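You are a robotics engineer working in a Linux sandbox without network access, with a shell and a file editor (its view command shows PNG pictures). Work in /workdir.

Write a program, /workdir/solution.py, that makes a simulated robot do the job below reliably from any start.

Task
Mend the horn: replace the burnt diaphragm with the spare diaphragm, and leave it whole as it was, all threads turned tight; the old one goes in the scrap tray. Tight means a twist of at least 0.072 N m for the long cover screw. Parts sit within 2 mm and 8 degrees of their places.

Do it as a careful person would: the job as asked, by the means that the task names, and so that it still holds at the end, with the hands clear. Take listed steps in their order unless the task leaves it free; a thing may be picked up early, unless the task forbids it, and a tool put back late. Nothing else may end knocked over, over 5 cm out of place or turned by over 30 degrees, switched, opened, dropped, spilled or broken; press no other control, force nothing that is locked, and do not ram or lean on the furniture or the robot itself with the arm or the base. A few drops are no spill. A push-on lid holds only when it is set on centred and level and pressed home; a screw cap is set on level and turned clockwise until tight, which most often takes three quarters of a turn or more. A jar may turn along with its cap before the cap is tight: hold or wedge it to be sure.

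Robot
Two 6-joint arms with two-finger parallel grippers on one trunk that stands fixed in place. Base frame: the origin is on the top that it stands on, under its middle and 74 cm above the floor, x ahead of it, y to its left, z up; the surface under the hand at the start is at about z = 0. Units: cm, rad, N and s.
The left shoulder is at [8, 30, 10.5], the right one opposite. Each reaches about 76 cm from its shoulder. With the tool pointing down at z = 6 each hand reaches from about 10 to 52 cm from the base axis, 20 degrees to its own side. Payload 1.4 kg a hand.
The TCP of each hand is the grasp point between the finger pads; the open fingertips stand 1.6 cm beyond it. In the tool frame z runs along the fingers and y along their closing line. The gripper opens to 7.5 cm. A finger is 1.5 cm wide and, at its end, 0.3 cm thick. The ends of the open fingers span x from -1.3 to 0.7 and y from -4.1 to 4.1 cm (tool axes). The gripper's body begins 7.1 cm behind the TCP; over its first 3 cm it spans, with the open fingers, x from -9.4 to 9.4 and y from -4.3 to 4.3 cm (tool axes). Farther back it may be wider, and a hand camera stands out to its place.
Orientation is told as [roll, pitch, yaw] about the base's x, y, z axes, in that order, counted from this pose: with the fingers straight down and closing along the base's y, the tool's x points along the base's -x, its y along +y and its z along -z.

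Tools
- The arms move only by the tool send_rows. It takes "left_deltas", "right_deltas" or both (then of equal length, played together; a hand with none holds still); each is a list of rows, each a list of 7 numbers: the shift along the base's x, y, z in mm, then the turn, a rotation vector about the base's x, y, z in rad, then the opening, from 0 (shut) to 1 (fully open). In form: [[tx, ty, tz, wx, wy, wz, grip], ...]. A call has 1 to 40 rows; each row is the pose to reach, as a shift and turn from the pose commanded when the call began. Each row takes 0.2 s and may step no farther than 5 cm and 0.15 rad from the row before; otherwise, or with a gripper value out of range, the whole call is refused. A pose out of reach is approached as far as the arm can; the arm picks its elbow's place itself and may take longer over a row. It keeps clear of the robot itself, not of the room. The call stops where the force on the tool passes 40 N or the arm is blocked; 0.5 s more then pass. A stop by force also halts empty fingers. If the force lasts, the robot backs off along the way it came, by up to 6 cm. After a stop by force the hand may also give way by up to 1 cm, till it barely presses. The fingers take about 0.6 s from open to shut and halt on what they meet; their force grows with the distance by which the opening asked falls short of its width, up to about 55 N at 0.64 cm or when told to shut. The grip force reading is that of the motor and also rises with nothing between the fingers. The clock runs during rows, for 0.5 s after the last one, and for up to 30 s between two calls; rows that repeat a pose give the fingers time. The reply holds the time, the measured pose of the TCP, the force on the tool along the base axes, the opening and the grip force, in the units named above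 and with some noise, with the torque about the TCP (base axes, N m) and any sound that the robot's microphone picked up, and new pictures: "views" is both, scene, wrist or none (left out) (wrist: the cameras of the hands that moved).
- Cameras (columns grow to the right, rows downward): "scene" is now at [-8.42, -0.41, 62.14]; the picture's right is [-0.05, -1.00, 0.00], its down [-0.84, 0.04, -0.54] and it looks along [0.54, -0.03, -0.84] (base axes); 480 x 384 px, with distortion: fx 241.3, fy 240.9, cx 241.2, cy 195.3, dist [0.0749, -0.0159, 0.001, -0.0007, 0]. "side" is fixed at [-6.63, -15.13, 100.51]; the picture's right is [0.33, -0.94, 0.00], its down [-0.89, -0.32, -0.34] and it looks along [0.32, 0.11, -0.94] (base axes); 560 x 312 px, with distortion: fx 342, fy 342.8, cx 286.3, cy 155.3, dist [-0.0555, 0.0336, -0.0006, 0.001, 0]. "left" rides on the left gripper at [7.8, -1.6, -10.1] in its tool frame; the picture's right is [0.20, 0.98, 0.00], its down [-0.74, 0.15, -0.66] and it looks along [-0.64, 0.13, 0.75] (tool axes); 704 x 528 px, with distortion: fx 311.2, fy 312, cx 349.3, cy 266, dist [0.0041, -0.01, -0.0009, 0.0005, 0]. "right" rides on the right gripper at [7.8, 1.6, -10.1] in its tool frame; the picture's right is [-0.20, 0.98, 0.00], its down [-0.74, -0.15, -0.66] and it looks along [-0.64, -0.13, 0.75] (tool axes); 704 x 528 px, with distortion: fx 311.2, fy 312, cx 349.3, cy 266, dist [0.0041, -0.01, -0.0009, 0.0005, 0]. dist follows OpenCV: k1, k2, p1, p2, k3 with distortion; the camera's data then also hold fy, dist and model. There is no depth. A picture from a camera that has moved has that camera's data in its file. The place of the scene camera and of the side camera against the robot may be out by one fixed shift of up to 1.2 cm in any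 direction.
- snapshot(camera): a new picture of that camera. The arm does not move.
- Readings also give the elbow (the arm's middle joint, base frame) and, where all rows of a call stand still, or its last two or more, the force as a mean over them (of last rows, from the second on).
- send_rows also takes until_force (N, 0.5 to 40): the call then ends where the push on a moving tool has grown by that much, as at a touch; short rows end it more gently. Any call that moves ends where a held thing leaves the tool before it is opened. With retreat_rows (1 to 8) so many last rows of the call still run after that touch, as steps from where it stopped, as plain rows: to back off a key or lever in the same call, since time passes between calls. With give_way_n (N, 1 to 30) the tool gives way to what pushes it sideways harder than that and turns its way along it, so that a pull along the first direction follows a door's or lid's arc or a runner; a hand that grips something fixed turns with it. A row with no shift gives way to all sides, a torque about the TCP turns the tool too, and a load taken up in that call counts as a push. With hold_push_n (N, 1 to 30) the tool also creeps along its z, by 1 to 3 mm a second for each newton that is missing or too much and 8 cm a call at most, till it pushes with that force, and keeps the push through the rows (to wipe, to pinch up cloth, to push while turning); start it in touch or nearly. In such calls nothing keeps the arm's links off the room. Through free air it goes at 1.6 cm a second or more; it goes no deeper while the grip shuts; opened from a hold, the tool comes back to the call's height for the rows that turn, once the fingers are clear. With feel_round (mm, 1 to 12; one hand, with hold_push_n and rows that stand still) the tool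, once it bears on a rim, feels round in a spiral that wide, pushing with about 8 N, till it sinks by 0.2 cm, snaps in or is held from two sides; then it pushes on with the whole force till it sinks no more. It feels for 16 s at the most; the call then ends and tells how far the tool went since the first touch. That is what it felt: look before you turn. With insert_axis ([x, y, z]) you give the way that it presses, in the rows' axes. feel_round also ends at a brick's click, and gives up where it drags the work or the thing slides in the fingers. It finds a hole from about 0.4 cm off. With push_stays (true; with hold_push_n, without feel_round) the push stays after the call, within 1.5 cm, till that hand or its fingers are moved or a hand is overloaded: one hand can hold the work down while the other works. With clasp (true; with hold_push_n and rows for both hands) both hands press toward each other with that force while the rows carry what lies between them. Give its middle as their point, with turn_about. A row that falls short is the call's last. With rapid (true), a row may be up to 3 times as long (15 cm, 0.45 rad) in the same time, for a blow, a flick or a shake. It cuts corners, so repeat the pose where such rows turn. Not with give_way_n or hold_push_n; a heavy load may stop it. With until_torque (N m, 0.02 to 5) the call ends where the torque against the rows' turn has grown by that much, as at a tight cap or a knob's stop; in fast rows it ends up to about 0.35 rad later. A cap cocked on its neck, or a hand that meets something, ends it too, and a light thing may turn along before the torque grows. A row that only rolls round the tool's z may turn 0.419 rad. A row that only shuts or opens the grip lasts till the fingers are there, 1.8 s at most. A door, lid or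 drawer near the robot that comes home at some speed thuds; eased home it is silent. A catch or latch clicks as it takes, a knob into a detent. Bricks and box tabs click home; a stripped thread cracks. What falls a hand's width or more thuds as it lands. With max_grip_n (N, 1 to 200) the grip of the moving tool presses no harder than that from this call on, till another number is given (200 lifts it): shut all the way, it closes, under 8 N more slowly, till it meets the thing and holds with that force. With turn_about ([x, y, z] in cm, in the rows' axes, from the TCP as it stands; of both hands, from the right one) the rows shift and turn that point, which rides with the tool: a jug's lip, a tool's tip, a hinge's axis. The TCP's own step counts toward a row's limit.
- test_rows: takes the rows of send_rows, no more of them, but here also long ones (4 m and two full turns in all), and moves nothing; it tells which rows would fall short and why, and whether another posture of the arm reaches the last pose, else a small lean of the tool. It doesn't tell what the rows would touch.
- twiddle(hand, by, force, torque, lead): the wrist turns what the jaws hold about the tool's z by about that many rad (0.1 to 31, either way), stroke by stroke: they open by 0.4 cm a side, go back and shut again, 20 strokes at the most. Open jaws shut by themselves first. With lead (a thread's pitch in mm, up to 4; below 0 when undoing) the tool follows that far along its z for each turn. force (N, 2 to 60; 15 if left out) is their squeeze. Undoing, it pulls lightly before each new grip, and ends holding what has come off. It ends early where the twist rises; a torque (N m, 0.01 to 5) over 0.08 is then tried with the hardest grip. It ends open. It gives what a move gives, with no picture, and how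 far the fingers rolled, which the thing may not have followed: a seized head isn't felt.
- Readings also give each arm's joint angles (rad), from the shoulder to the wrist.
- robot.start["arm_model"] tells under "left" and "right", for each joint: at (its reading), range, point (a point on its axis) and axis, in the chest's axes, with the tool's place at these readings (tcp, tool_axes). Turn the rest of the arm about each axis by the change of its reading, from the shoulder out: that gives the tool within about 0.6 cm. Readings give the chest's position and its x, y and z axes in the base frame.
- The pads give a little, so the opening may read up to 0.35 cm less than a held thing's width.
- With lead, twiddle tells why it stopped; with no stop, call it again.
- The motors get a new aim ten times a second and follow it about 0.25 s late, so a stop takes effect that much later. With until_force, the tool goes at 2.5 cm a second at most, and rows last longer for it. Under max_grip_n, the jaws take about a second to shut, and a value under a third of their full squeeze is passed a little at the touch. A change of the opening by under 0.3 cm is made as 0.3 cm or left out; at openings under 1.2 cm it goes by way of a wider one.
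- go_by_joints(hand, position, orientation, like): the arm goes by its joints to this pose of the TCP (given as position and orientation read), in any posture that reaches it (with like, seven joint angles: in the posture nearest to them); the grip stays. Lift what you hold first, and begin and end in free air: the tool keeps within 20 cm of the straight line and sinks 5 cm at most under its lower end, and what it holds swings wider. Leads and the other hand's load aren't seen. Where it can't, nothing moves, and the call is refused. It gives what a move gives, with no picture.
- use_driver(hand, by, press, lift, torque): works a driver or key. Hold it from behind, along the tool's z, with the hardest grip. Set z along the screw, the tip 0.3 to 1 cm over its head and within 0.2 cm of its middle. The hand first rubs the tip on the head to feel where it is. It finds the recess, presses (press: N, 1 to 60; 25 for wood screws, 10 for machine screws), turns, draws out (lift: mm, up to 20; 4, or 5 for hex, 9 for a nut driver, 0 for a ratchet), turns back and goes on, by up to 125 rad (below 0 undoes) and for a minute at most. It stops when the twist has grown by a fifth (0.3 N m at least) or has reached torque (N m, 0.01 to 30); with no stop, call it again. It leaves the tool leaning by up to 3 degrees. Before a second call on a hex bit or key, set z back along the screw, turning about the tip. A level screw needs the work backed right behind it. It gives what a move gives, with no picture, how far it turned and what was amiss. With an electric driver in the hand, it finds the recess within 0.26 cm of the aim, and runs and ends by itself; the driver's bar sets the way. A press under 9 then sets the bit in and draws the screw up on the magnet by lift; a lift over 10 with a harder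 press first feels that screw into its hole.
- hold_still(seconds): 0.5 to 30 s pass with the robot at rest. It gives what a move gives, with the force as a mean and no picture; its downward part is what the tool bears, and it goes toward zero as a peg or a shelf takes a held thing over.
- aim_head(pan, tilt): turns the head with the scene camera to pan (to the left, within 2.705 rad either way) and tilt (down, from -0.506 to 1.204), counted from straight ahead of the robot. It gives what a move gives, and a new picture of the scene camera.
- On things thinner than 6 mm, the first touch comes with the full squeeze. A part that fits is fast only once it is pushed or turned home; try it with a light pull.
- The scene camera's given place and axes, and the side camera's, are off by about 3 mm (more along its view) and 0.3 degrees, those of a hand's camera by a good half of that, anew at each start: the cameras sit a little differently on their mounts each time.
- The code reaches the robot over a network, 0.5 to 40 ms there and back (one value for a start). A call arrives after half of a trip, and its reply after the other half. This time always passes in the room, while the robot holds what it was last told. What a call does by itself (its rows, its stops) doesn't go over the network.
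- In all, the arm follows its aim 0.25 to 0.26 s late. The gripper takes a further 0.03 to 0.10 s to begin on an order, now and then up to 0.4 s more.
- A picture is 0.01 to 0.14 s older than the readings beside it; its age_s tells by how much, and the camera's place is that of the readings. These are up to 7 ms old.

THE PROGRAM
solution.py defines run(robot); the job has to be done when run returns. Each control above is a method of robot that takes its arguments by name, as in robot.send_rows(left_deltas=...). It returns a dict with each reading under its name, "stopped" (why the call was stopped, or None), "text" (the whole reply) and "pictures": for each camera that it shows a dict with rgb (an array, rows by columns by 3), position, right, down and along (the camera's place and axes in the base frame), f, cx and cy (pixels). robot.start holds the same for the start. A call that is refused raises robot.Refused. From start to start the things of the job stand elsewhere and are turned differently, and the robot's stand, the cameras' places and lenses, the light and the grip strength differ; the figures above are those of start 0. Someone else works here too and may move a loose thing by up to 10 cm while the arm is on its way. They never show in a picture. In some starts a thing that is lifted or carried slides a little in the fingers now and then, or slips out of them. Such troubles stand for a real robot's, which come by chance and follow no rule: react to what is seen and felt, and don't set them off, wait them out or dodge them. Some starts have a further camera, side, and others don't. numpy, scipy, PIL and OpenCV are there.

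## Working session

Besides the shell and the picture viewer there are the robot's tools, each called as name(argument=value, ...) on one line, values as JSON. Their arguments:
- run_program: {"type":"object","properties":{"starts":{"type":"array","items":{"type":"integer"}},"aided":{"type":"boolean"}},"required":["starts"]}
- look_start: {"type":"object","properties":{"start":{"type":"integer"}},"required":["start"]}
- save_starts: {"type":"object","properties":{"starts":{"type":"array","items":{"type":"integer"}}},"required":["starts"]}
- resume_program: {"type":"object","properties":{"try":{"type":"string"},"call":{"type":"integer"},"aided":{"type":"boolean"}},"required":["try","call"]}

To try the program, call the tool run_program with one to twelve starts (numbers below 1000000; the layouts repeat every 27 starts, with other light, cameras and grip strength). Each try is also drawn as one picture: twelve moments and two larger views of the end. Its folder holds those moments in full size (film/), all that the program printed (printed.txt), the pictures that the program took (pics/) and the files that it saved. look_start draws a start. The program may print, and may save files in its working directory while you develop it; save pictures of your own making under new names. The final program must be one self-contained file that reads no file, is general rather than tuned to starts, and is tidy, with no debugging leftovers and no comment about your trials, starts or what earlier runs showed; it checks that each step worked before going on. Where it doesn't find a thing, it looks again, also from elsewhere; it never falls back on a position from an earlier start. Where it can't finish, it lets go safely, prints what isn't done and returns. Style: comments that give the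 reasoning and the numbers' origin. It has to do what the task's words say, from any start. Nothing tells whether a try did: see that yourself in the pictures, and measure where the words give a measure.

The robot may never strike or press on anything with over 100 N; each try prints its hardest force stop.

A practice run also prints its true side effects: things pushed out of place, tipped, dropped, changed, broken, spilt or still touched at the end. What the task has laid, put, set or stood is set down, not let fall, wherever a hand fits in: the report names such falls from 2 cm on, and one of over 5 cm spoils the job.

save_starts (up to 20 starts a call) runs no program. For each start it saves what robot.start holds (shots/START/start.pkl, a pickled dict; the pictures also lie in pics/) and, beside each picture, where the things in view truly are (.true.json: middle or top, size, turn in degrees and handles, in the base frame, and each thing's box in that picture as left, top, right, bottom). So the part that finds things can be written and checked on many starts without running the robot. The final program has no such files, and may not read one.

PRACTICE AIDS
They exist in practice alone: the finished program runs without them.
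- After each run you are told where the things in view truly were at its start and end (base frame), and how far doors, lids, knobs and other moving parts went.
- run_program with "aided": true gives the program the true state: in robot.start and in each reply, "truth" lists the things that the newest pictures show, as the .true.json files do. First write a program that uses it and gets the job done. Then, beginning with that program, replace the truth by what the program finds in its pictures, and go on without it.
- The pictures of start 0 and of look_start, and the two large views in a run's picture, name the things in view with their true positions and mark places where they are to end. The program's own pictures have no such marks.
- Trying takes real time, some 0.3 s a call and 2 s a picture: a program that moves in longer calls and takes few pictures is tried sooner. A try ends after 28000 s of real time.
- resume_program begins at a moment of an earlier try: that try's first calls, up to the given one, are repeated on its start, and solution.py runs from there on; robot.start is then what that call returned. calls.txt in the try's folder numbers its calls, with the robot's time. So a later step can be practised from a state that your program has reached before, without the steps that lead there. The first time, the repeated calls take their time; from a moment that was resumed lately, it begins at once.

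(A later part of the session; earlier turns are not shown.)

```bash
cd /workdir && cat src/f_*.py
```

```text
# ---------------------------------------------------------------- handling the horn's parts

# seat: height of its underside in the horn. grip: height of the pinch on it; the fingers end 0.85 cm
# lower, just above what lies beneath. hover: height over the seat at which it touches nothing yet.
# The weights (N) are reckoned from how far the wrist gives under each.
Part = collections.namedtuple('Part', 'seat grip width opening squeeze hover weight')
DIAPHRAGM = Part(PLATE, 1.37, 5.4, 7.5, 15, .7, .1)
PARTS = {'cover': Part(PLATE, 3.45, 3.9, 5.4, 20, 1.05, .9), 'ring': Part(9., 1.1, 5.4, 7.5, 15, .5, .3),
         'burnt diaphragm': DIAPHRAGM, 'spare diaphragm': DIAPHRAGM}

# A way to hold a part: the arm, and the pose of its hand in the part's axes.
Grip = collections.namedtuple('Grip', 'arm pose')


class Fitter(Bench):
    """Moves parts between the horn and the table."""

    def __init__(self, robot):
        super().__init__(robot)
        self.failed = []    # (arm, pose of its hand) of each grip that went wrong
        self.blocked = []   # the spots where a part could not be lowered to the table
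        self.knocked = False    # whether something has fallen since the parts in the horn were looked at

    def seat_of(self, part):
        return self.horn.pose @ shift(z=PARTS[part.name].seat)

    def cramped(self, place):
        """Whether a place is so near an arm's foot that the robot's guard may refuse a grip there."""
        return min(arm.range_of(place) for arm in self.arms) < 21

    def opening(self, part, place):
        return PARTS[part.name].width + 1 if self.cramped(place) else PARTS[part.name].opening

    def space(self, part, grip, place):
        """The room round the open hand at a part in that place, and on its way down; -1 if it is out of reach."""
        arm, pose = grip.arm, place @ grip.pose
        if abs(wrap(heading_of(pose) - arm.bearing(pose[:3, 3]))) > 1.8:
            return -1
        low = arm.reach(pose)
        high = None if low is None else arm.solve(shift(z=5) @ pose, low)
        if high is None:
            return -1
        hand = hand_spheres(arm.mirror, self.opening(part, place), False)
        return self.room(arm, np.linspace(low, high, 3), hand, [part, *self.making_way(arm)]).min()

    def grips(self, part, options, place, needed=.7):
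        """The grips (arm, heading, tilt) of options for which there is room with the part in that place.

        The roomiest come first, but those like one that has failed come last.
        """
        def failures(grip):
            return sum(arm is grip.arm and np.linalg.norm(gap(place @ grip.pose, pose) * np.repeat([1, 10], 3)) < 3
                       for arm, pose in self.failed)

        grips = [Grip(arm, hand_pose(PARTS[part.name].grip * UP, heading, tilt) @ shift(*-PINCH))
                 for arm, heading, tilt in options]
        rated = [(min(self.space(part, grip, place), 2), grip) for grip in grips]
        rated.sort(key=lambda pair: 5 * failures(pair[1]) - pair[0])
        return [grip for space, grip in rated if space > needed]

    def permitted(self, part, grips):
        """Those of the grips that the robot's guard allows where the part lies."""
        if not self.cramped(part.pose):
            return grips
        for arm in self.arms:
            self.stand_back(arm)
            if not arm.held:
                arm.grip(self.opening(part, part.pose))
        return [grip for grip in grips if grip.arm.permits(part.pose @ grip.pose)]

    def horn_heading(self):
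        """The left hand's heading at the horn: straight from its arm, but well off the diaphragm's tabs."""
        return np.clip(self.left.bearing(self.horn.pose[:3, 3]) - yaw_of(self.horn.pose), -1.3, -.9)

    def horn_grips(self, part, place, needed=.7):
        """The left hand's grips on a part in that place that also serve at the horn."""
        # Leaning more reaches farther, but brings the hand's camera within 1.5 cm of the table.
        lean = np.interp(self.left.range_of(self.horn.pose), (52, 57), (.6, .76))
        options = [(self.left, self.horn_heading() + swing, lean) for swing in (0, -.1, .1, -.2, .2)]
        return [grip for grip in self.grips(part, options, place, needed)
                if self.left.reach(shift(z=5) @ self.seat_of(part) @ grip.pose) is not None]

    def any_grips(self, part, arms):
        """The grips by which a part can be lifted from where it lies."""
        if part.holder is self.horn:
            return self.horn_grips(part, part.pose)
        # Closing within 40 degrees of the line of a diaphragm's tabs would meet the tabs.
        headings = [a for a in np.radians(range(0, 360, 15)) if part not in self.diaphragms or abs(np.sin(a)) > .64]
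        options = []
        for arm, tilt in itertools.product(arms, (.3, .1, .6, .75, -.2, -.4)):
            ahead = arm.bearing(part.pose[:3, 3]) - yaw_of(part.pose)
            options += [(arm, heading, tilt) for heading in sorted(headings, key=lambda a: abs(wrap(a - ahead)))]
        return self.permitted(part, self.grips(part, options, part.pose))

    def spots(self, part):
        """Free places on the table in easy reach of the left hand, the roomier and nearer first."""
        foot = self.left.points[0] * [1, 1, 0]
        spots = np.array([foot + radius * np.array([np.cos(a), np.sin(a), 0])
                          for radius in range(26, 47, 4) for a in np.arange(-1.5, .9, .1)])
        gaps = [self.left_end - spots[:, 1], *(solid.distance(spots) for solid in FIXTURES + self.blocked)]
        for thing in self.known(part):
            gaps += [solid.distance(apply(inv(thing.pose), spots)) for solid in thing.solids]
            if thing is self.tray or thing.name in PARTS and thing.holder is None:
                # The hand's camera needs the 14 cm before each thing that the hand has yet to visit.
                toward = (foot - thing.pose[:3, 3]) / np.linalg.norm(foot - thing.pose[:3, 3])
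                gaps.append(cdist(spots, thing.pose[:3, 3] + np.outer([6, 10, 14], toward)).min(1) - 2.5)
        free = np.min(gaps, 0) - abs(part.corners[:, :2]).max()
        cost = .1 * np.linalg.norm(spots - part.pose[:3, 3], axis=1) - np.minimum(free, 4)
        usable = (free > 1.5) & (spots[:, 0] < self.back - 6)
        return [spots[k] for k in np.argsort(cost) if usable[k] and not self.cramped(upright(spots[k]))]

    def waiting_place(self, part, grips):
        """One of the grips, and a place for a part from which the left hand can later put it into the horn.

        If no single move turns it far enough, this gives one that turns it part of the way.
        """
        spots = self.spots(part)[:40]
        for needed, turns in ((1.9, (0, .35, -.35, .7, -.7)), (1.1, (0, .35, -.35, .7, -.7, 1.4, -1.4, 2.1, -2.1))):
            for turn, spot in itertools.product(turns, spots):
                place = upright(spot, self.left.bearing(spot) - self.horn_heading() + turn)
                if abs(turn) > 1 or self.horn_grips(part, place, needed):
                    for grip in grips:
                        if self.space(part, grip, place) > needed:
                            return grip, place
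        raise GiveUp(f'there is no room to move the {part.name}')

    def approach(self, part, grip):
        """Bring the open fingers round a part, looking on the way; False if that doesn't come off."""
        arm = grip.arm
        self.stand_back(arm.other)
        self.travel(arm, arm.above(part.pose @ grip.pose, 5))
        arm.grip(self.opening(part, part.pose))
        for rise in (2, .2, None):
            if part not in self.see(arm, *self.sights(part)):
                return False
            if rise is not None:
                arm.go(arm.above(part.pose @ grip.pose, rise), pace=.8)
        arm.settle(part.pose @ grip.pose, (.15, .15, .1), .025)
        return np.linalg.norm(gap(arm.pose, part.pose @ grip.pose)[:3]) < .5

    def sights(self, part):
        return [self.horn, part] if part.holder is self.horn else [part]

    def pick(self, part, grip):
        """Take a part and lift it clear; False if it wasn't where expected or wasn't caught."""
        arm, size, holder, opening = grip.arm, PARTS[part.name], part.holder, self.opening(part, part.pose)
        if self.approach(part, grip):
            arm.grip(0, max_grip_n=size.squeeze)
            if abs(arm.width - size.width) < .35:
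                self.take(arm, part)
                arm.forces['weight'] = (part.local[:3, 3], size.weight * UP)
                if part is not self.cover or holder is None or self.cover_comes_free():
                    arm.dip(3)
                    self.check_load(arm, *[holder] * bool(holder))
                    return True
                arm.dip(size.seat - part.pose[2, 3])
                part.hand_to(holder)
                arm.let_go(opening)
                arm.dip(3)
                raise HeldDown('a screw holds the cover down')
            arm.grip(opening)
        self.failed.append((arm, part.pose @ grip.pose))
        arm.dip(3)
        arm.grip(7.5)
        return False

    def cover_comes_free(self):
        """Lift the cover a little. If a screw holds, it stays down, tilts, or drags the light horn along."""
        before = self.horn.pose
        if self.left.dip(1.6) > .7 or not self.check_load(self.left, self.horn):
            return False
        lift = gap(self.seat_of(self.cover), self.cover.pose)
        return lift[2] > .8 and np.linalg.norm(lift[3:5]) < .15 and np.linalg.norm(gap(before, self.horn.pose)[:3]) < .5

    def take(self, arm, thing):
        """The fingers have closed on a thing, which moves it a little."""
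        arm.held, arm.held_width = thing, arm.width
        thing.hand_to(arm)
        thing.loosen([.1, .1, .05, .02, .02, .03])

    def check_load(self, arm, *others):
        """Look how the held part sits in the fingers now; gives those of the others that were seen."""
        view, part = self.picture(arm), arm.held
        part.loosen(SLIDE, in_fingers=True)
        self.fit(view, arm, part)
        return [thing for thing in others if self.fit(view, arm, thing)]

    def set_down(self, arm, place):
        """Stand the held part on the table or in the tray; False, and still held, if it doesn't come down."""
        part = arm.held
        self.travel(arm, arm.above(place @ inv(part.local), 4.5))
        self.check_load(arm)
        arm.go(arm.above(place @ inv(part.local), 1.2))
        # Aiming 2.5 mm too low makes sure of the touch and presses with a newton or two.
        if arm.dip(place[2, 3] - part.pose[2, 3] - .25) > 1:
            self.blocked.append(Drum('table', 2, (0, 1), place[:2, 3]))
            arm.dip(3.5)
            return False
        part.put(upright([*part.pose[:2, 3], place[2, 3]], yaw_of(part.pose)), FLAT + [.4, .4, 0, 0, 0, .03])
        arm.let_go(self.opening(part, place), gently=True)
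        arm.dip(3.5)
        self.see(arm, part)
        arm.grip(7.5)
        return True

    def sits(self, part):
        """Whether a part is within 1.6 mm of its seat, level to 2 degrees and turned by less than 5.

        The task allows 2 mm and 8 degrees; the rest is left for the camera's error.
        """
        miss = gap(self.seat_of(part), part.pose)
        turn = 0 if part is self.ring else abs(miss[5])
        return np.linalg.norm(miss[:3]) < .16 and np.linalg.norm(miss[3:5]) < .035 and turn < .09

    def hover(self, part, rise):
        """The left hand's pose that has a part that far over its seat: the cover level, the others ready to dip."""
        seated = self.seat_of(part) @ inv(part.local)
        if part is self.cover:
            return shift(z=rise) @ seated
        # As the wrist gives, a dip ends about 0.8 mm farther out than it is aimed.
        short = rot(heading_of(seated) * UP) @ [-.08, 0, 0]
        return self.left.above(shift(*short) @ seated, rise, part.local[:3, 3])

    def line_up(self, part):
        """Bring the held part just over its seat; False if the horn is lost from sight on the way."""
        arm, low = self.left, PARTS[part.name].hover
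        self.travel(arm, self.hover(part, 5))
        # On the way down the hand overshoots by 3 mm, and by as much again with its first correction.
        for rise in (2.8, low + (.65 if part is self.cover else .3), None):
            if not self.check_load(arm, self.horn):
                return False
            if rise is not None:
                arm.go(self.hover(part, rise), pace=.8)
        near = .06
        for _ in range(4):
            arm.settle(self.hover(part, low), (near, near, .2 if part is self.cover else .12), .012, part.local[:3, 3])
            if len(self.see(arm, self.horn, part)) < 2:
                return False
            miss = np.linalg.norm((part.pose - self.hover(part, low) @ part.local)[:2, 3])
            if miss < 1.5 * near:
                break
        return miss < 2.5 * near

    def seat(self, part):
        """Set the held part into the horn and let go; True if it then sits in its place."""
        arm, size = self.left, PARTS[part.name]
        for _ in range(3):
            if self.line_up(part):
                break
            arm.dip(size.seat + 5 - part.pose[2, 3])
            self.inspect(self.horn, arm)
        else:
            raise GiveUp(f'the {part.name} could not be lined up with the horn')
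        # The cover's screws hang 5 mm out of it. Held while they enter their threads, it wrenches them aside,
        # so it is let go with their tips just over the holes, and they guide it home.
        if part is not self.cover:
            arm.dip(size.seat - .05 - part.pose[2, 3], part.local[:3, 3])
        part.put(upright(size.seat * UP, yaw_of(inv(self.horn.pose) @ part.pose)), np.repeat([.15, .03], 3), self.horn)
        if part is self.cover:
            arm.release(size.opening)
        else:
            arm.let_go(size.opening, gently=True)
        arm.dip(3)
        seen = self.see(arm, self.horn, part)
        arm.grip(7.5)
        return len(seen) == 2 and self.sits(part)

    def nearest_arms(self, part):
        return sorted((arm for arm in self.arms if not arm.held), key=lambda arm: arm.range_of(part.pose))

    def persist(self, part, attempt):
        """Repeat an attempt at a part till it works, finding the part anew each time."""
        for _ in range(9):
            if part.holder is None:
                self.inspect(part, *self.nearest_arms(part))
            try:
                if attempt(part):
                    return
            except Dropped as trouble:
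                print(f'{trouble}; looking for it')
                self.recover(part)
            if part.holder is self.horn and not self.in_horn(part):
                self.recover(part)
        raise GiveUp(f'the {part.name} could not be moved')

    def recover(self, part):
        """A part has fallen: it is looked for under the hand, all over the table, and in the horn."""
        holder, part.last_seen, fell = part.holder, part.pose, inv(self.horn.pose) @ part.pose
        part.put(upright([*part.pose[:2, 3], 0], yaw_of(part.pose)), ASLANT + [2, 2, 0, 0, 0, .3])
        self.knocked = True
        if holder in self.arms:
            holder.let_go(7.5)
            holder.dip(3)
        try:
            self.inspect(part, *self.nearest_arms(part))
        except GiveUp:
            lead = part.pose
            if not self.find_in_horn(part, fell):
                part.put(lead, ASLANT + [2, 2, 0, 0, 0, .3])
                raise

    def find_in_horn(self, part, fell):
        """Whether a part that fell from that pose over the horn is seen in its seat or near it."""
        for share in (0, .5, 1):
            place = upright([*share * fell[:2, 3].clip(-4, 4), PARTS[part.name].seat], yaw_of(fell))
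            part.put(place, ASLANT + [.7, .7, 0, 0, 0, .2], self.horn)
            if self.in_horn(part):
                return True
        return False

    def in_horn(self, part):
        """Look at the horn; True if a part is seen about where it is thought to lie in it."""
        self.inspect(self.horn, self.left)
        # The ring's outline also fits the diaphragm, but then comes out far lower than its seat.
        return bool(self.see(self.left, part)) and part.local[2, 3] > PARTS[part.name].seat - .25

    def park_part(self, part):
        """Move a part to where it can wait for the left hand."""
        grip, place = self.waiting_place(part, self.any_grips(part, self.nearest_arms(part)))
        if not self.pick(part, grip):
            return False
        while not self.set_down(grip.arm, place):
            place = self.waiting_place(part, [grip])[1]
        return True

    def make_ready(self, part):
        """True if the left hand can take a part the right way round for the horn; else it is moved."""
        if not self.cramped(part.pose) and self.horn_grips(part, part.pose, 1):
            return True
        self.park_part(part)
        return False

    def in_tray(self, part):
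        return abs(gap(self.tray.pose, part.pose)[:2]).max() < 4.5

    def scrap(self, part):
        """Lay a part in the middle of the scrap tray."""
        self.inspect(self.tray, self.left)
        grips = self.any_grips(part, [self.left])
        if not grips:
            # It may have slipped into the tray and lie too near a wall for the fingers.
            return self.in_tray(part)
        if not self.pick(part, grips[0]):
            return False
        for _ in range(3):
            self.inspect(self.tray, self.left)
            floor = apply(self.tray.pose, .4 * UP)
            places = [upright(floor, self.left.bearing(floor) - heading_of(grips[0].pose) + turn)
                      for turn in (0, .3, -.3, .6, -.6)]
            if self.set_down(self.left, max(places, key=lambda place: min(self.space(part, grips[0], place), 1.3))):
                return self.in_tray(part)
        raise GiveUp(f'the {part.name} does not come down into the tray')

    def install(self, part):
        """Put a part into the horn."""
        beneath = {self.ring: self.spare, self.cover: self.ring}.get(part)
        if part.holder is None and beneath and self.knocked:
            self.knocked = False
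            if not self.in_horn(beneath):
                self.recover(beneath)
            if not self.sits(beneath):
                self.persist(beneath, self.install)
            return False
        if part.holder is None and not self.make_ready(part):
            return False
        grips = self.horn_grips(part, part.pose)
        return bool(grips) and self.pick(part, grips[0]) and self.seat(part)
```

```bash
cd /workdir && cat src/c_*.py
```

```text
# ---------------------------------------------------------------- what is known of the arms and things

class GiveUp(Exception):
    """A step that can't be finished."""


class Dropped(GiveUp):
    """A held thing has left the fingers."""


class HeldDown(GiveUp):
    """The cover doesn't come up because a screw is in its thread."""


class Belief:
    """One Kalman filter over the errors of both arms' readings and the poses of the things."""

    def __init__(self):
        self.members, self.cov = [], np.zeros((0, 0))

    def join(self, member, spread):
        """Take in a member with independent errors of that spread; gives its place in the filter."""
        place = slice(len(self.cov), len(self.cov) + len(spread))
        self.cov = np.pad(self.cov, (0, len(spread)))
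        self.cov[place, place] = np.diag(np.square(spread))
        self.members.append(member)
        return place

    def update(self, G, doubt, step, doubt_after):
        """Take in a fit that moved the six numbers G @ errors by step and narrowed their doubt."""
        gain = self.cov @ G.T @ np.linalg.inv(doubt)
        self.cov -= gain @ (doubt - doubt_after) @ gain.T
        self.cov = (self.cov + self.cov.T) / 2
        change = gain @ step
        for member in self.members:
            member.correct(change[member.place])


def carried(A, B):
    """The matrix that turns a nudge of pose A into that of a pose B which rides on it."""
    D = inv(B) @ A
    R = D[:3, :3]
    return np.block([[R, np.cross(D[:3, 3], R.T).T], [np.zeros((3, 3)), R]])


class Thing:
    """A thing with its model. It stands in the room, or rides on a holder: a hand or another thing."""

    def __init__(self, belief, name, solids):
        self.belief, self.name, self.solids = belief, name, solids
        self.corners = np.vstack([solid.corners() for solid in solids])
        self.holder, self.local, self.last_seen = None, None, None
        self.place = belief.join(self, np.zeros(6))

    @property
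    def pose(self):
        return self.local if self.holder is None else self.holder.pose @ self.local

    @property
    def found(self):
        return self.local is not None and getattr(self.holder, 'found', True)

    def correct(self, change):
        if self.local is not None:
            self.local = nudge(self.local, change)

    def slopes(self):
        """The nudge of its pose for each error in the filter."""
        G = np.zeros((6, len(self.belief.cov)))
        G[:, self.place] = np.eye(6)
        return G if self.holder is None else G + carried(self.holder.pose, self.pose) @ self.holder.slopes()

    def put(self, pose, spread, holder=None):
        """Forget what was known: it is within spread of pose, in its holder's axes if it has one."""
        self.holder, self.local = holder, pose
        self.belief.cov[self.place], self.belief.cov[:, self.place] = 0, 0
        self.loosen(spread)

    def hand_to(self, holder):
        """From now on it rides on holder (None: it stands), from where it is believed to be."""
        pose, G = self.pose, self.slopes()
        if holder is not None:
            G = G - carried(holder.pose, pose) @ holder.slopes()
        F = np.eye(len(self.belief.cov))
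        F[self.place] = G
        self.belief.cov = F @ self.belief.cov @ F.T
        self.holder, self.local = holder, pose if holder is None else inv(holder.pose) @ pose

    def scatter(self, spread, in_fingers=False):
        """The covariance of a move of that spread, in its own axes or in its hand's about the pinch."""
        A = carried(shift(*PINCH), self.local) if in_fingers else np.eye(6)
        return A * np.square(spread) @ A.T

    def loosen(self, spread, in_fingers=False):
        self.belief.cov[self.place, self.place] += self.scatter(spread, in_fingers)


# ---------------------------------------------------------------- the arms

SHOULDER = np.eye(6)[1]
PINCH = np.array([0, 0, 1.2])       # the middle of the finger pads in the tool's axes
WRIST = np.array([-4.4, 0, -16.6])  # where the last two joints' axes meet


def hand_spheres(mirror, width, tips):
    """Spheres (x, y, z, radius in the tool's axes) that fill fingers, body, camera and wrist."""
    spheres = [(x, y, -8.7, 1.7) for x in (-7.8, -5.4, -3, -.8) for y in (-2.8, 0, 2.8)]
    spheres += [(7.8, 1.6 * mirror, -10.1, 3), (3.5, 0, -12, 2.5), (-4.4, 0, -12.5, 4.5), (-4.4, 0, -17, 5.5)]
    for z in (1.6, -.6, -2.6, -4.6, -6.4)[0 if tips else 1:]:
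        # A finger is a wedge that widens by 0.93 cm and thickens by 0.27 cm for each cm from its tip.
        back, radius = -.8 - .93 * (1.8 - z), .15 + .135 * (1.8 - z)
        spheres += [(x, side * (width / 2 + radius), z, radius) for side in (-1, 1)
                    for x in np.linspace(back + radius, .7 - radius, int(-back / 2) + 2)]
    return np.array(spheres)


class Arm:
    """One arm: where its hand truly is, and how to get it to a pose in spite of its soft joints."""

    # A joint moves only once its aim leads it by about this much (measured in small steps).
    PLAY = np.array([6.5, 13, 12, 7, 5, 5]) * 1e-3
    # No weight rests on the first joint's gear, so the arm trails that motor by this much (seen by camera).
    BACKLASH = .0025
    # Stiffness in N cm / rad, from how far each joint gives under the driver's weight.
    STIFFNESS = np.array([80, 80, 80, 10, 10, 10]) * 100.
    COUNT = .0015       # a turn below this can't be told from none
    SHORT = 14          # nearer the shoulder than this, its arc meets the table at over 30 degrees from plumb

    def __init__(self, robot, belief, side):
        self.robot, self.belief, self.side = robot, belief, side
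        self.mirror = 1 if side == 'right' else -1
        model = robot.start['arm_model'][side]
        chest = frame(np.array(robot.start['chest axes']).T, robot.start['chest position'])
        self.joints = [k for k, axis in enumerate(model['axis']) if any(axis)]
        self.zero, self.limits, points, axes = (np.array(model[k], float)[self.joints]
                                                for k in ('at', 'range', 'point', 'axis'))
        self.points = apply(chest, points)
        self.axes = axes @ chest[:3, :3].T / np.linalg.norm(axes, axis=1, keepdims=True)
        u, _, vt = np.linalg.svd(np.array(model['tool_axes'], float).T)
        self.home = chest @ frame(u @ vt, model['tcp'])
        # Each joint truly stands at its reading + an offset + a share of its travel + a give under load
        # + a share of its backlash.
        self.errors = np.zeros(24)
        self.place = belief.join(self, np.r_[[.015, .025, .025, .045, .045, .045], [.02] * 6, [5e-5] * 6, [.4] * 6])
        self.forces = {}        # name: (point in the tool's axes, force of the hand on it in the base's axes)
        self.other, self.held, self.held_width = None, None, 0.
        self.q, self.slack, self.trim = self.zero, np.zeros(6), np.zeros(6)
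        self.read(robot.start)
        self.opening, self.aim = min(1., self.width / 7.5), self.q + self.slack
        view = View(robot.start['pictures'][side])
        self.mount = fit_mount(view, inv(self.chain(self.q)[0]) @ view.pose, self.mirror, self.width)

    def read(self, reply, aims=()):
        # The joints read in steps of 0.1 degree; the pose, read to 0.1 mm and 1 mrad, refines them.
        q = np.array(reply[self.side + '_joint angles'])[self.joints]
        roll, pitch, yaw = reply[self.side + '_orientation']
        turn = rot(yaw * UP) @ rot([0, pitch, 0]) @ rot([roll, 0, 0]) @ np.diag([-1., 1., -1.])
        T, J = self.chain(q)
        weight = np.r_[[.006] * 3, [.0004] * 3] ** -2
        miss = gap(T, frame(turn, reply[self.side + '_position']))
        q = q + np.linalg.solve(J.T * weight @ J + np.eye(6) / .0006 ** 2, J.T * weight @ miss)
        # The aims on the way here tell on which side of the backlash the arm was left.
        swing, before = self.q[0], self.slack[0]
        for aim in aims:
            swing = np.clip(swing, *(aim[0] - self.trim[0] + self.PLAY[0] * np.array([-1, 1])))
        self.slack[0] = np.clip(q[0] - swing, -self.BACKLASH, self.BACKLASH)
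        q = q - self.slack
        # What the error model leaves out grows with the way travelled.
        self.loosen(.004 * np.sqrt(abs(q - self.q)) + .15 * abs(self.slack[0] - before) * np.eye(6)[0])
        self.q, self.width, self.reply = q, reply[self.side + '_gripper_width'], reply

    def correct(self, change):
        self.errors += change

    def loosen(self, spread):
        """Allow for a change of that spread in the joints' offsets."""
        offsets = self.place.start + np.arange(6)
        self.belief.cov[offsets, offsets] += np.square(spread)

    def links(self, q):
        """The tool's pose at joint angles q, and a point and the axis of each joint."""
        T, points, axes = np.eye(4), [], []
        for point, axis, turn in zip(self.points, self.axes, q - self.zero):
            points.append(apply(T, point))
            axes.append(T[:3, :3] @ axis)
            R = rot(axis * turn)
            T = T @ frame(R, point - R @ point)
        return T @ self.home, np.array(points), np.array(axes)

    def chain(self, q):
        """The tool's pose at joint angles q, and its nudge for each joint's turn."""
        T, points, axes = self.links(q)
        return T, np.vstack([(np.cross(axes, T[:3, 3] - points) @ T[:3, :3]).T, (axes @ T[:3, :3]).T])

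    def torques(self, q):
        if not self.forces:
            return np.zeros(6)
        T, J = self.chain(q)
        local = [(point, T[:3, :3].T @ force) for point, force in self.forces.values()]
        return J.T @ sum(np.r_[force, np.cross(point, force)] for point, force in local)

    def terms(self, q):
        return np.array([np.ones(6), q - self.zero, self.torques(q), self.slack])

    def angles(self, q):
        return q + (self.errors.reshape(4, 6) * self.terms(q)).sum(0)

    def truly(self, q):
        return self.chain(self.angles(q))

    @property
    def pose(self):
        return self.truly(self.q)[0]

    def slopes(self):
        G = np.zeros((6, len(self.belief.cov)))
        J = self.truly(self.q)[1]
        G[:, self.place] = np.hstack([J * term for term in self.terms(self.q)])
        return G

    def solve(self, goal, q=None):
        """The readings at which the hand truly is at goal, or None if it is out of reach."""
        q = self.q if q is None else q
        weight = np.r_[1, 1, 1, 20, 20, 20]
        for _ in range(12):
            T, J = self.truly(q)
            miss, J = gap(T, goal) * weight, J * weight[:, None]
            if np.linalg.norm(miss) < .003:
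                return q
            step = np.linalg.solve(J.T @ J + .05 * np.eye(6), J.T @ miss)
            # 0.05 rad short of the limits leaves room for the aim to lead the joint.
            q = np.clip(q + step / max(1, abs(step).max() / .5), self.limits[:, 0] + .05, self.limits[:, 1] - .05)
        return None

    def bearing(self, point):
        """The heading from the arm's foot to a point."""
        return np.arctan2(point[1] - self.points[0, 1], point[0] - self.points[0, 0])

    def range_of(self, pose):
        """The level distance from the arm's foot to a pose."""
        return np.linalg.norm(pose[:2, 3] - self.points[0, :2])

    def folded(self, bearing):
        """Readings with the hand 18 cm out and 28 cm up, leaning by 45 degrees: above all on the table."""
        return np.array([bearing * self.mirror, -.68, 1.75, 1.29, np.pi / 2, 0])

    def reach(self, goal):
        """Like solve, but whatever the arm's present posture.

        The first guess is in closed form, from the arm model's build: the shoulder lies 2 cm ahead of
        the foot, three links of 26.4, 25.2 and 7.4 cm swing in one plane, and they end in the wrist.
        """
        wrist = apply(goal, WRIST)
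        bearing = self.bearing(wrist)
        R = rot(-bearing * UP) @ goal[:3, :3] * [-1, 1, -1]
        pitch, roll, spin = np.arctan2(R[0, 2], R[2, 2]), np.arcsin(R[1, 2].clip(-1, 1)), np.arctan2(R[1, 0], R[1, 1])
        out = np.linalg.norm((wrist - self.points[0])[:2]) - 2 + 7.4 * np.sin(pitch)
        up = wrist[2] - self.points[1, 2] + 7.4 * np.cos(pitch)
        cosine = (out ** 2 + up ** 2 - 26.4 ** 2 - 25.2 ** 2) / (2 * 26.4 * 25.2)
        bend = np.arccos(np.clip(cosine, -1, .99))
        shoulder = np.arctan2(out, up) - np.arctan2(25.2 * np.sin(bend), 26.4 + 25.2 * np.cos(bend))
        q = np.array([bearing * self.mirror, shoulder, bend + .24, np.pi + pitch - shoulder - bend - .24,
                      np.pi / 2 + roll * self.mirror, -spin * self.mirror])
        if cosine > 1.05 or (q < self.limits[:, 0] - .05).any() or (q > self.limits[:, 1] + .05).any():
            return None
        return self.solve(goal, q)

    def spheres(self, q, hand, upper_arm=False):
        """The spheres of hand, and spheres along the arm, in the base's axes."""
        T, joints, _ = self.links(self.angles(q))
        arm = [np.linspace(joints[k], joints[k + 1], 7) for k in ((1, 2) if upper_arm else (2,))]
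        return np.vstack([np.c_[apply(T, hand[:, :3]), hand[:, 3]], np.c_[np.vstack(arm), [5.] * 7 * len(arm)]])

    def hand(self, load=True):
        spheres = hand_spheres(self.mirror, self.width, True)
        if self.held and load:
            corners = apply(self.held.local, self.held.corners)
            spheres = np.vstack([spheres, np.c_[corners, np.zeros(len(corners))]])
        return spheres

    def strain(self, q):
        return self.torques(q) / self.STIFFNESS

    def rows(self, start, stop, pace):
        """The number of even steps from start to stop in each of which the hand shifts and turns by less than pace."""
        speeds = np.array([self.chain(at)[1] @ (stop - start) for at in np.linspace(start, stop, 3)])
        return int((np.linalg.norm(speeds.reshape(3, 2, 3), axis=2) / pace).max()) + 1

    def deltas(self, aims):
        """Joint aims as the robot's rows."""
        base = self.chain(self.aim)[0]
        rows = [[*10 * (T[:3, 3] - base[:3, 3]), *rotvec(T[:3, :3] @ base[:3, :3].T), self.opening]
                for T, _ in map(self.chain, aims)]
        return {self.side + '_deltas': np.array(rows).tolist()}

    def permits(self, goal):
        """Whether the robot's guard against meeting itself lets the hand come down to goal."""
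        aims = [self.reach(shift(z=rise) @ goal) for rise in (5, 0)]
        return all(aim is not None for aim in aims) and 'short' not in self.robot.test_rows(**self.deltas(aims))['text']

    def send(self, aims, **options):
        """Play rows through these joint aims. False if the robot cut the move short."""
        # A row may step 5 cm and 0.15 rad at most, so longer steps are split.
        aims = [aim for a, b in zip([self.aim, *aims], aims)
                for aim in np.linspace(a, b, self.rows(a, b, (4.5, .135)) + 1)[1:]]
        for first in range(0, len(aims), 40):
            some = aims[first:first + 40]
            reply = self.robot.send_rows(**self.deltas(some), **options)
            self.read(reply, [] if reply['stopped'] else some)
            self.aim = some[-1]
            for arm in (self, self.other) if reply['stopped'] else ():
                # After a stop the robot aims both arms at where they stand.
                arm.aim = arm.q + arm.slack
            self.other.read(reply)
            if self.held and self.width < self.held_width - .8:
                raise Dropped(f'the {self.held.name} slipped out of the {self.side} hand')
            if self.reply['stopped']:
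                return False
            if 'out of reach' in self.reply['text'] and abs(self.lead()).max() > .03:
                self.aim = self.rest()
                return False
        return True

    def lead(self):
        return self.aim - self.q - self.trim - self.strain(self.q)

    def rest(self):
        """The aim that pulls on no joint, so that none slips."""
        return self.aim - self.lead() + self.slack

    def follow(self, route):
        """Lead the joints through route, each aim ahead by the play in the joint's direction."""
        aims, lead, last, run = [], np.clip(self.lead(), -self.PLAY, self.PLAY), self.q, np.zeros(6)
        for q in route:
            step = np.where(abs(q - last) > self.COUNT / 2, q - last, 0)
            run = np.where(step * run < 0, 0, run) + step
            lead, last = np.where(step, np.sign(step) * self.PLAY, lead), last + step
            aims.append(last + lead + self.trim + self.strain(q))
        if not self.send(aims):
            return False
        # A joint that has run freely should trail its aim by just the play; what is left over is an offset.
        excess = np.clip(self.lead() - np.sign(run) * self.PLAY, -self.PLAY, self.PLAY)
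        self.trim += .3 * excess * (abs(run) > 10 * self.COUNT)
        return True

    def glide(self, stops, pace=2.5):
        """Move through these readings, the hand pace cm a row at most."""
        route, q = [], self.q
        for stop in stops:
            rows = self.rows(q, stop, (pace, .04 * pace))
            # The first row is split as it also takes up the play, the last so that the joints catch up.
            steps = [.4, *range(1, rows), *(rows - np.array([.4, .15, .04, 0]))]
            route += [q + (stop - q) * step / rows for step in steps]
            q = stop
        return self.follow(route)

    def go(self, goal, pace=1.5):
        """A short move to a pose."""
        stop = self.solve(goal)
        if stop is None:
            raise GiveUp(f'the {self.side} hand can not reach {goal[:3, 3].round(1)}')
        return self.glide([stop], pace)

    def settle(self, goal, within, turn, point=PINCH, tries=10):
        """Correct till a point (tool axes) is within those bounds (base axes) of its place at goal.

        Each joint that is moved lands a reading step or two off, and more if it has to turn back,
        so of all sets of joints the one is moved that promises the smallest miss.
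        """
        scale, drag = 1 / np.r_[within, [turn] * 3], 0
        for attempt in range(tries + 1):
            T, J = self.truly(self.q)
            weights = np.kron(np.eye(2), T[:3, :3]) * scale[:, None]
            J = weights @ carried(T, T @ shift(*point)) @ J
            miss = weights @ gap(T @ shift(*point), goal @ shift(*point))
            if abs(miss).max() < 1 or attempt == tries:
                return abs(miss).max() < 1
            lead, options = self.lead() - drag, []
            for chosen in list(itertools.product((0, 1), repeat=6))[1:]:
                A = J * chosen
                step = np.linalg.solve(A.T @ A + np.eye(6) / .03 ** 2, A.T @ miss)
                slack = abs(np.sign(step) * self.PLAY - lead)
                scatter = (A ** 2).sum(0) @ (.5 * self.COUNT + .06 * slack) ** 2
                options.append((np.sum((miss - A @ step) ** 2) + scatter, chosen, step))
            _, chosen, step = min(options)
            eased, before = np.clip(lead, -.6 * self.PLAY, .6 * self.PLAY), self.q
            self.send([self.aim - lead + np.where(chosen, .85 * step + np.sign(step) * self.PLAY, eased)] * 2)
            # A joint that stuck, or trails by more than the play, is led by that much more next time.
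            lead, moved = self.lead() - drag, self.q - before
            way = np.sign(moved) * (abs(moved) > 1.5 * self.COUNT) * chosen
            excess = np.where(way, .5 * (lead - way * self.PLAY), lead - np.clip(lead, -self.PLAY, self.PLAY))
            drag += np.clip(excess, -self.PLAY, self.PLAY)

    def lever(self, q, point):
        """How far a point (tool axes) rises for each rad of the shoulder."""
        T, J = self.truly(q)
        return T[2, :3] @ (carried(T, T @ shift(*point)) @ J)[:3, 1]

    def above(self, goal, rise, point=PINCH):
        """The pose from which a dip of that much ends at goal."""
        q = self.reach(goal)
        if q is None or abs(self.lever(q, point)) < self.SHORT:
            return shift(z=rise) @ goal
        return self.truly(q + SHOULDER * rise / self.lever(q, point))[0]

    def dip(self, rise, point=PINCH):
        """Raise or lower a point (tool axes) by the shoulder alone; gives how far it fell short.

        The shoulder is about level with the work, so this is a nearly plumb move, and as the other
        joints stay at rest it has none of their sideways scatter. It pushes with some 5 N at most.
        It takes the last 5 mm in two further steps so as not to overshoot.
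        """
        lever, start = self.lever(self.q, point), self.q
        if abs(lever) < self.SHORT:
            plumb = shift(z=rise) @ self.pose
            self.go(plumb, pace=.8)
            return (plumb - self.pose)[2, 3] * np.sign(rise)
        goal, way = self.q[1] + rise / lever, np.sign(rise / lever)
        aim = self.rest() + SHOULDER * way * self.PLAY[1]
        for share in (max(.5, 1 - .5 / max(abs(rise), .01)), .7, 1):
            turn = share * (goal - self.q[1])
            if turn * way < self.COUNT / 2:
                break
            rows = np.linspace(0, turn, int(abs(turn * lever) / .4) + 2)[1:]
            if not self.send([aim + SHOULDER * row for row in [*rows, rows[-1]]]) or way * self.lead()[1] > .035:
                break
            # Another joint that has crept meanwhile is drawn back.
            aim = np.where(SHOULDER, self.aim, self.rest() + 2 * (start - self.q))
        return (goal - self.q[1]) * way * abs(lever)

    def grip(self, width, **options):
        self.opening = float(np.clip(width / 7.5, 0, 1))
        # Under a force limit the fingers may still be on their way when a call ends.
        for _ in range(5):
            before = self.width
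            self.send([self.rest()] * 3, **options)
            if min(abs(self.width - width), abs(self.width - before)) < .15:
                break

    def let_go(self, width, gently=False):
        """Open the hand; if gently, the squeeze is eased off first, so that a light part isn't flicked away."""
        self.held, self.forces = None, {}
        if gently:
            self.grip(self.width + .1)
        self.grip(width)

    def release(self, width):
        """Let go of a load that hangs free. The aim stays, or the wrist would sag by 3 mm before the fingers open."""
        self.held, self.forces, self.opening = None, {}, width / 7.5
        self.send([self.aim] * 3)
        self.grip(width)

    def view(self):
        self.send([self.aim], views='wrist')
        view = View(self.reply['pictures'][self.side])
        hide_gripper(view, self.mount, self.mirror, self.width)
        view.pose = self.pose @ self.mount
        return view
```

```bash
cd /workdir && cat src/g_*.py src/h_*.py
```

```text
# ---------------------------------------------------------------- the driver and the job

# The hand holds the driver upright by its body, leaning by 55 degrees so as to reach high enough.
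HOLD = hand_pose([.5, 0, 15.8], 0, np.radians(55))
WEIGHT = 3.1                # of the driver, from the wrist's force reading
TIGHT, LOOSE = 10.7, 11.1   # the height of a screw's head in either state
RECESS = .3                 # how far the tip sinks into a head
PUSH = 21                   # N; a quarter more than the table's friction needs to hold the horn against the clutch


class Job(Fitter):
    """The steps of the repair. The right hand works the driver while the left hand's camera watches."""

    def __init__(self, robot):
        super().__init__(robot)
        self.stood = None       # the driver's pose in the block before it was taken
        self.mouth = None       # the right arm's readings, the hold and the block's pose as the tip left the hole
        self.anchor = None      # the right arm's readings as the tip came to rest in a screw
        self.swung = np.eye(4)  # how far the driver has moved the horn

    def upright_at(self, tip, yaw):
        """The right hand's pose that has the driver upright with its tip there."""
        return upright(tip, yaw) @ inv(self.driver.local)

    def holster_yaw(self, height):
        """The driver's turn with its tip at that height in the block: up high the hand can't turn far."""
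        bearing = self.right.bearing(self.hole())
        swing = wrap(yaw_of(self.block.pose @ self.stood) - bearing)
        return bearing + np.interp(height, (1.4, 7), (swing, np.clip(swing, -.35, .35)))

    def hole(self):
        return apply(self.block.pose, STAND)

    def before_driver(self, back):
        """The hand drawn back that far from its hold, and raised to keep its camera off the arm's shoulder.

        The driver spins freely in its hole, so where the hand can't face it squarely the fingers will turn it.
        """
        for turn in sorted(np.linspace(-.6, .6, 13), key=abs):
            far, near = (self.driver.pose @ turned(turn) @ shift(x=-way, z=.55 * way) @ HOLD for way in (7, back))
            if self.right.reach(far) is not None:
                return near
        raise GiveUp('the driver is out of reach')

    def take_driver(self):
        arm, driver = self.right, self.driver
        for _ in range(3):
            self.inspect(self.block, arm)
            self.travel(arm, self.before_driver(7))
            self.see(arm, self.block)
            self.see_turn(arm, driver, (0, 0), 90)
            self.travel(arm, self.before_driver(7))
            for back in (3.5, 0, None):
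                if driver not in self.see(arm, self.block, driver):
                    break
                if back is not None:
                    arm.go(self.before_driver(back))
            else:
                arm.settle(self.before_driver(0), (.15, .15, .15), .02)
                arm.grip(0, max_grip_n=200)
                if abs(arm.width - 4.16) < .3:
                    break
                arm.grip(7.5)
            arm.go(self.before_driver(7))
        else:
            raise GiveUp('the driver could not be gripped')
        self.stood = driver.local = driver.local @ turned(heading_of(arm.pose) - yaw_of(driver.pose))
        self.take(arm, driver)
        self.see(arm, driver, self.block)
        place = driver.pose[:2, 3]
        arm.forces['weight'] = (apply(driver.local, 15.5 * UP), WEIGHT * UP)
        for height in (2, 4, 6.3, 9.5):
            arm.go(self.upright_at([*place, height], self.holster_yaw(height)), pace=1)
            if height == 6.3:
                self.mouth = arm.q, driver.local, self.block.pose
        self.see(arm, driver)

    def check_driver(self):
        """Look how the driver sits in the fingers now. Its flat sides only let it slide and swing between them."""
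        self.driver.loosen([.1, .02, .1, .003, .015, .003], in_fingers=True)
        self.see(self.right, self.driver)

    def over_screw(self, k, height, offset=(0, 0)):
        tip = apply(self.horn.pose, [*BOLTS[k] + offset, height])
        return self.upright_at(tip, self.right.bearing(tip))

    def tip_from(self, k):
        """Where the driver's tip is: sideways from screw k, and over the table."""
        return apply(inv(self.horn.pose), self.driver.pose[:3, 3]) - [*BOLTS[k], 0]

    def watchpoints(self, k):
        """Two readings of the left arm, the nearer first, that show screw k from well apart."""
        middle, points = apply(self.horn.pose, [*BOLTS[k] / 2, 0]), []
        for swings in ((.35, .2, 0), (-.7, -.55, -.4)):
            for back, swing in itertools.product((14, 17), swings):
                facing = upright(middle, self.left.bearing(middle) + swing)
                q = self.left.reach(facing @ hand_pose([-back, 0, 17], 0, np.pi / 4))
                if q is not None and self.room(self.left, [q])[0] > 3:
                    points.append(q)
                    break
        if not points:
            raise GiveUp('the left hand has no room to watch the driver')
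        return sorted(points, key=lambda q: abs(q - self.left.q).max())

    def watch(self):
        """Refine the horn's and the driver's poses by the left hand's camera; False if either is missed."""
        view = self.picture(self.left)
        return self.fit(view, self.left, self.horn) and self.fit(view, self.left, self.driver)

    def press(self, *forces):
        """Bear down with each force in turn, by aims that lead the anchor by the joints' give."""
        arm, aims = self.right, []
        for force in forces:
            arm.forces['press'] = (self.driver.local[:3, 3], -force * UP)
            aims.append(self.anchor + arm.trim + arm.strain(self.anchor))
        arm.send(aims)
        # The friction takes a varying part of the force, and so the give varies.
        arm.loosen(.0015)

    def aim_driver(self, k, height, offset):
        """Bring the tip to that height over screw k; False if the horn or the driver isn't seen."""
        arm = self.right
        self.travel(arm, self.over_screw(k, 12.8))
        self.check_driver()
        for number, q in enumerate(self.watchpoints(k)):
            self.travel(self.left, q)
            if not self.watch():
                return False
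            if number == 0:
                arm.go(self.over_screw(k, height + .2, offset), pace=.8)
        for _ in range(3):
            arm.settle(self.over_screw(k, height, offset), (.05, .05, .25), .025, self.driver.local[:3, 3])
            if not self.watch():
                return False
            if np.linalg.norm(self.tip_from(k)[:2] - offset) < .08:
                break
        return True

    def on_screw(self, k, within, low, high):
        """Whether the tip is seen within that distance of screw k, in a head that stands between those heights."""
        seen, tip = self.watch(), self.tip_from(k)
        return seen and np.linalg.norm(tip[:2]) < within and low < tip[2] + RECESS < high

    def run_motor(self, forces):
        """Bear down till the clutch clicks; True if it did, None if the tip slipped off."""
        start = self.driver.pose[:3, 3]
        for force in forces:
            self.press(force, force)
            if 'click' in self.right.reply['text']:
                return True
            # The arm's give alone shifts the reckoned tip by up to 1.3 cm; off the head it runs on past 2.
            if np.linalg.norm((self.driver.pose[:3, 3] - start) * [1, 1, .5]) > 1.8:
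                return None
        return False

    def sink_tip(self, k):
        """Lower the tip into screw k and lean on it lightly."""
        self.right.dip(TIGHT - RECESS - .05 - self.tip_from(k)[2], self.driver.local[:3, 3])
        self.anchor = self.right.q
        self.press(2, 4, 4)

    def run_driver(self, k, tighten):
        """Run the motor with the tip in screw k; True if the screw is then tight, or loose."""
        # The motor starts at about 8 N and needs some 4 s for the screw's 4 mm of thread. Going in,
        # the screw draws away from the tip, and the harder push also keeps the horn from turning along.
        clicked = self.run_motor((7, 10, 13, *([17] + [PUSH] * 11 if tighten else [15] * 5)))
        if clicked:
            # The clutch lets go at about 0.6 N m. Some of that twist stays in the wrist and would jam the tip.
            self.anchor = self.anchor + 1.6 * (self.right.q - self.anchor) * [0, 0, 0, 0, 1, 1]
        self.press(*[17] * tighten, 13, 10, 7, 5, 5)
        # The push shifts the screw and the cover by their play, about a millimetre each.
        if not tighten:
            return clicked is False and self.on_screw(k, .45, LOOSE - .2, LOOSE + .2)
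        # The clutch only clicks on a screw that holds, and that one is tight unless its head still stands high.
        clicked = clicked or 'click' in self.right.reply['text']
        return not self.on_screw(k, .45, TIGHT + .2, LOOSE + .4) and clicked

    def draw_tip(self, k):
        """Ease off and lift the tip out of screw k, with a light tug if it sticks."""
        self.press(3, 0, 0)
        for _ in range(3):
            if self.right.dip(12.3 - self.tip_from(k)[2], self.driver.local[:3, 3]) < .7:
                break
            self.anchor = self.right.q
            self.press(-1, -2, 0, 0)

    def drive(self, k, tighten):
        """Run screw k in till it is tight, or out till it is free."""
        low = high = LOOSE if tighten else TIGHT
        offset = np.zeros(2)
        for _ in range(9):
            if not self.aim_driver(k, LOOSE + .35, offset):
                self.park_driver()
                self.inspect(self.horn, self.left)
                continue
            before = self.horn.pose
            self.sink_tip(k)
            # Till the bit has turned into the cross, it may stand nearly as high as the head.
            landed = self.on_screw(k, .25, low - .25, high + RECESS - .05)
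            # The tip strays much the same way each time it comes down, so the next aim allows for that.
            offset = np.clip(.6 * (offset - self.tip_from(k)[:2]), -.2, .2)
            done = landed and self.run_driver(k, tighten)
            self.draw_tip(k)
            # Any knock on the tip starts the motor for a moment. With a tight screw, that swings the horn round.
            self.see_turn(self.left, self.horn, BOLTS[k], 180)
            self.swung = self.swung @ inv(before) @ self.horn.pose
            if done:
                return
            low, high = TIGHT if landed else low, LOOSE
        raise GiveUp(f'screw {k + 1} is missing or could not be turned')

    def drive_all(self, tighten):
        self.inspect(self.horn, self.left)
        self.travel(self.left, self.watchpoints(0)[0])
        for k in (2, 0, 1):
            self.drive(k, tighten)
        self.park_driver()

    def park_driver(self):
        self.travel(self.right, self.upright_at([25, -33, 14], -.15))

    def drives_in(self):
        """Whether the way bar's green end is pushed in, which leaves the red end standing out."""
        view = self.picture(self.right)
        label, shares = labels(view), []
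        for colour, side in (('green', 1), ('red', -1)):
            end = [[-.4, side * y, BAR + z] for y in (2.35, 2.55, 2.75) for z in (-.25, 0, .25)]
            u, v = view.pixel(apply(inv(view.pose) @ self.driver.pose, end)).round().astype(int).T
            shares.append(np.mean(label[v.clip(0, len(label) - 1), u] == list(MATERIALS).index(colour)))
        return shares[1] > shares[0]

    def reverse_driver(self):
        """Push the way bar's green end in with the shut fingers of the left hand."""
        left, driver = self.left, self.driver

        def poke(y):
            return driver.pose @ hand_pose([0, y, BAR - .1], -np.pi / 2, 1.3) @ shift(z=-1.9)

        # Here, above everything on the table, the bar points at the left arm and both arms have room.
        self.stand_back(left)
        self.travel(self.right, self.upright_at([26, -14, 15], .45))
        for _ in range(4):
            self.check_driver()
            if self.drives_in():
                break
            self.travel(left, poke(12))
            left.grip(7.5)
            self.see(left, driver)
            left.grip(0, max_grip_n=20)
            left.go(poke(5))
            self.see(left, driver)
            left.settle(poke(4), (.15, .15, .15), .04, 1.9 * UP)
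            # The soft arms give by about 2 cm before the bar snaps over.
            away = poke(12)
            for pose in [poke(y) for y in np.arange(3.2, -.5, -.6)]:
                left.go(pose, pace=.5)
                if 'click' in left.reply['text']:
                    break
            left.go(away)
            left.trim[:] = 0
        else:
            raise GiveUp('the driver could not be set to drive in')
        left.grip(7.5)
        self.park_driver()

    def return_driver(self):
        """Stand the driver in its hole again, feeling for the hole with the tip."""
        arm, driver = self.right, self.driver
        self.inspect(self.block, arm)
        self.check_driver()
        # Going back to the readings at which the tip left the hole cancels the arm's errors.
        q, local, block = self.mouth
        moved = np.linalg.norm(self.hole() - apply(block, STAND)) > 1
        place = (self.hole() if moved else apply(arm.truly(q)[0], local[:3, 3]))[:2]
        self.travel(arm, self.upright_at([*place, 9.5], self.holster_yaw(9.5)))
        self.check_driver()
        # The hole takes a tip that is 3 mm off, so tries 4 mm apart leave no gaps.
        tip = driver.local[:3, 3]
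        for offset in [(0, 0), *circle(.4, 6), *circle(.8, 12)]:
            entry = self.upright_at([*place + offset, 6.8], self.holster_yaw(7))
            arm.settle(arm.above(entry, .9, tip), (.1, .1, .25), .025, tip)
            arm.dip(5.6 - driver.pose[2, 3], tip)
            if driver.pose[2, 3] < 6.2:
                break
            arm.dip(7.8 - driver.pose[2, 3], tip)
        else:
            raise GiveUp('the hole in the tool block was not found')
        place = driver.pose[:2, 3]
        for height in (4, 2.5, 1.4):
            arm.go(self.upright_at([*place, height], self.holster_yaw(height)), pace=.8)
        # A push on the tip starts the motor, so it is let go just short of the hole's bottom.
        arm.dip(STAND[2] + .2 - driver.pose[2, 3], tip)
        if driver.pose[2, 3] > 2:
            raise GiveUp('the driver does not go down into its hole')
        away = self.before_driver(7)
        driver.hand_to(self.block)
        arm.let_go(7.5)
        arm.go(away)

    def handle(self, part, attempt):
        """Persist at a part; if the left hand alone can't get at it, the right one parts with the driver to help."""
        try:
            self.persist(part, attempt)
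        except GiveUp:
            if part.holder is not None:
                raise
            self.return_driver()
            self.persist(part, attempt)
            self.take_driver()
            self.park_driver()

    def open_horn(self):
        for part in (self.ring, self.burnt):
            part.put(shift(z=PARTS[part.name].seat), [.1, .1, .02, .003, .003, .03], self.horn)
        for _ in range(2):
            with contextlib.suppress(HeldDown):
                return self.handle(self.cover, self.park_part)
            self.drive_all(False)
        self.handle(self.cover, self.park_part)

    def close_horn(self):
        # Only in its place do the screws drop into their threads, so a cover that they hold needs no second try.
        with contextlib.suppress(HeldDown):
            self.handle(self.cover, self.install)

    def straighten_horn(self):
        """If the driver has swung the horn by over 15 degrees or 2.5 cm, slide it back by its cover."""
        arm, horn, cover = self.left, self.horn, self.cover
        home = horn.pose @ inv(self.swung)
        for _ in range(7):
            miss = gap(horn.pose, home)
            if abs(miss[5]) < .26 and np.linalg.norm(miss[:2]) < 2.5:
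                return
            # The hand turns by 0.9 rad at most, as far to one side of its arm as to the other.
            goal = blend(horn.pose, home, .9 / max(abs(miss[5]), .9))
            heading = arm.bearing(horn.pose[:3, 3]) - yaw_of(blend(horn.pose, goal, .5))
            options = [(arm, heading + swing, tilt) for swing in (0, -.3, .3) for tilt in (.6, .75)]
            grips = [grip for grip in self.grips(cover, options, cover.pose)
                     if arm.reach(shift(z=4) @ goal @ cover.local @ grip.pose) is not None]
            if grips and self.approach(cover, grips[0]):
                arm.grip(0, max_grip_n=40)
                arm.held, arm.held_width = horn, arm.width
                horn.hand_to(arm)
                with contextlib.suppress(Dropped):
                    for share in (1 / 3, 1 / 2, 1):
                        arm.go(blend(horn.pose, goal, share) @ inv(horn.local), pace=1)
                horn.put(upright([*horn.pose[:2, 3], 0], yaw_of(horn.pose)), FLAT + NUDGE)
                arm.let_go(7.5)
            arm.dip(3)
            self.inspect(horn, arm)
        raise GiveUp('the horn could not be slid back')

    def put_down(self, arm):
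        """Lay what a hand holds on a free spot of the table; the driver is laid on its side."""
        thing = arm.held
        rest = frame(rot([0, 1.5, 0]), 2.5 * UP) @ shift(z=-16) if thing is self.driver else np.eye(4)
        for spot, turn in itertools.product(self.spots(self.ring), (0, .8, -.8, 1.5, -1.5)):
            place = upright(spot, arm.bearing(spot) - heading_of(inv(thing.local)) + turn) @ rest
            q = arm.reach(shift(z=3) @ place @ inv(thing.local))
            if q is not None and self.room(arm, [q])[0] > 2:
                self.travel(arm, q)
                arm.dip(-3.3)
                break
        thing.hand_to(None)
        arm.let_go(7.5)
        arm.dip(5)

    def free_hand(self, arm):
        if arm.held is self.driver:
            with contextlib.suppress(GiveUp):
                self.return_driver()
        if arm.held:
            self.put_down(arm)

    def clear_hands(self):
        for arm in self.arms:
            self.travel(arm, arm.folded(0))

    def steps(self):
        return [
            ('find the things', self.survey),
            ('lay the spare diaphragm ready', lambda: self.persist(self.spare, self.make_ready)),
            ('take the driver', self.take_driver),
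            ('undo the cover screws', lambda: self.drive_all(False)),
            ('take off the cover', self.open_horn),
            ('take out the ring', lambda: self.handle(self.ring, self.park_part)),
            ('lay the burnt diaphragm in the scrap tray', lambda: self.handle(self.burnt, self.scrap)),
            ('put in the spare diaphragm', lambda: self.handle(self.spare, self.install)),
            ('put in the ring', lambda: self.handle(self.ring, self.install)),
            ('put on the cover', self.close_horn),
            ('set the driver to drive in', self.reverse_driver),
            ('tighten the cover screws', lambda: self.drive_all(True)),
            ('put the driver back', self.return_driver),
            ('set the horn straight', self.straighten_horn),
            ('take the hands away', self.clear_hands)]


def run(robot):
    job = Job(robot)
    steps = job.steps()
    for number, (_, step) in enumerate(steps):
        try:
            step()
        except (GiveUp, robot.Refused, np.linalg.LinAlgError) as trouble:
            print(f'Stopped: {trouble}. Not done:', '; '.join(name for name, _ in steps[number:]))
            break
    else:
        return
    for arm in job.arms:
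        with contextlib.suppress(GiveUp, robot.Refused):
            job.free_hand(arm)
            job.travel(arm, arm.folded(0))
```

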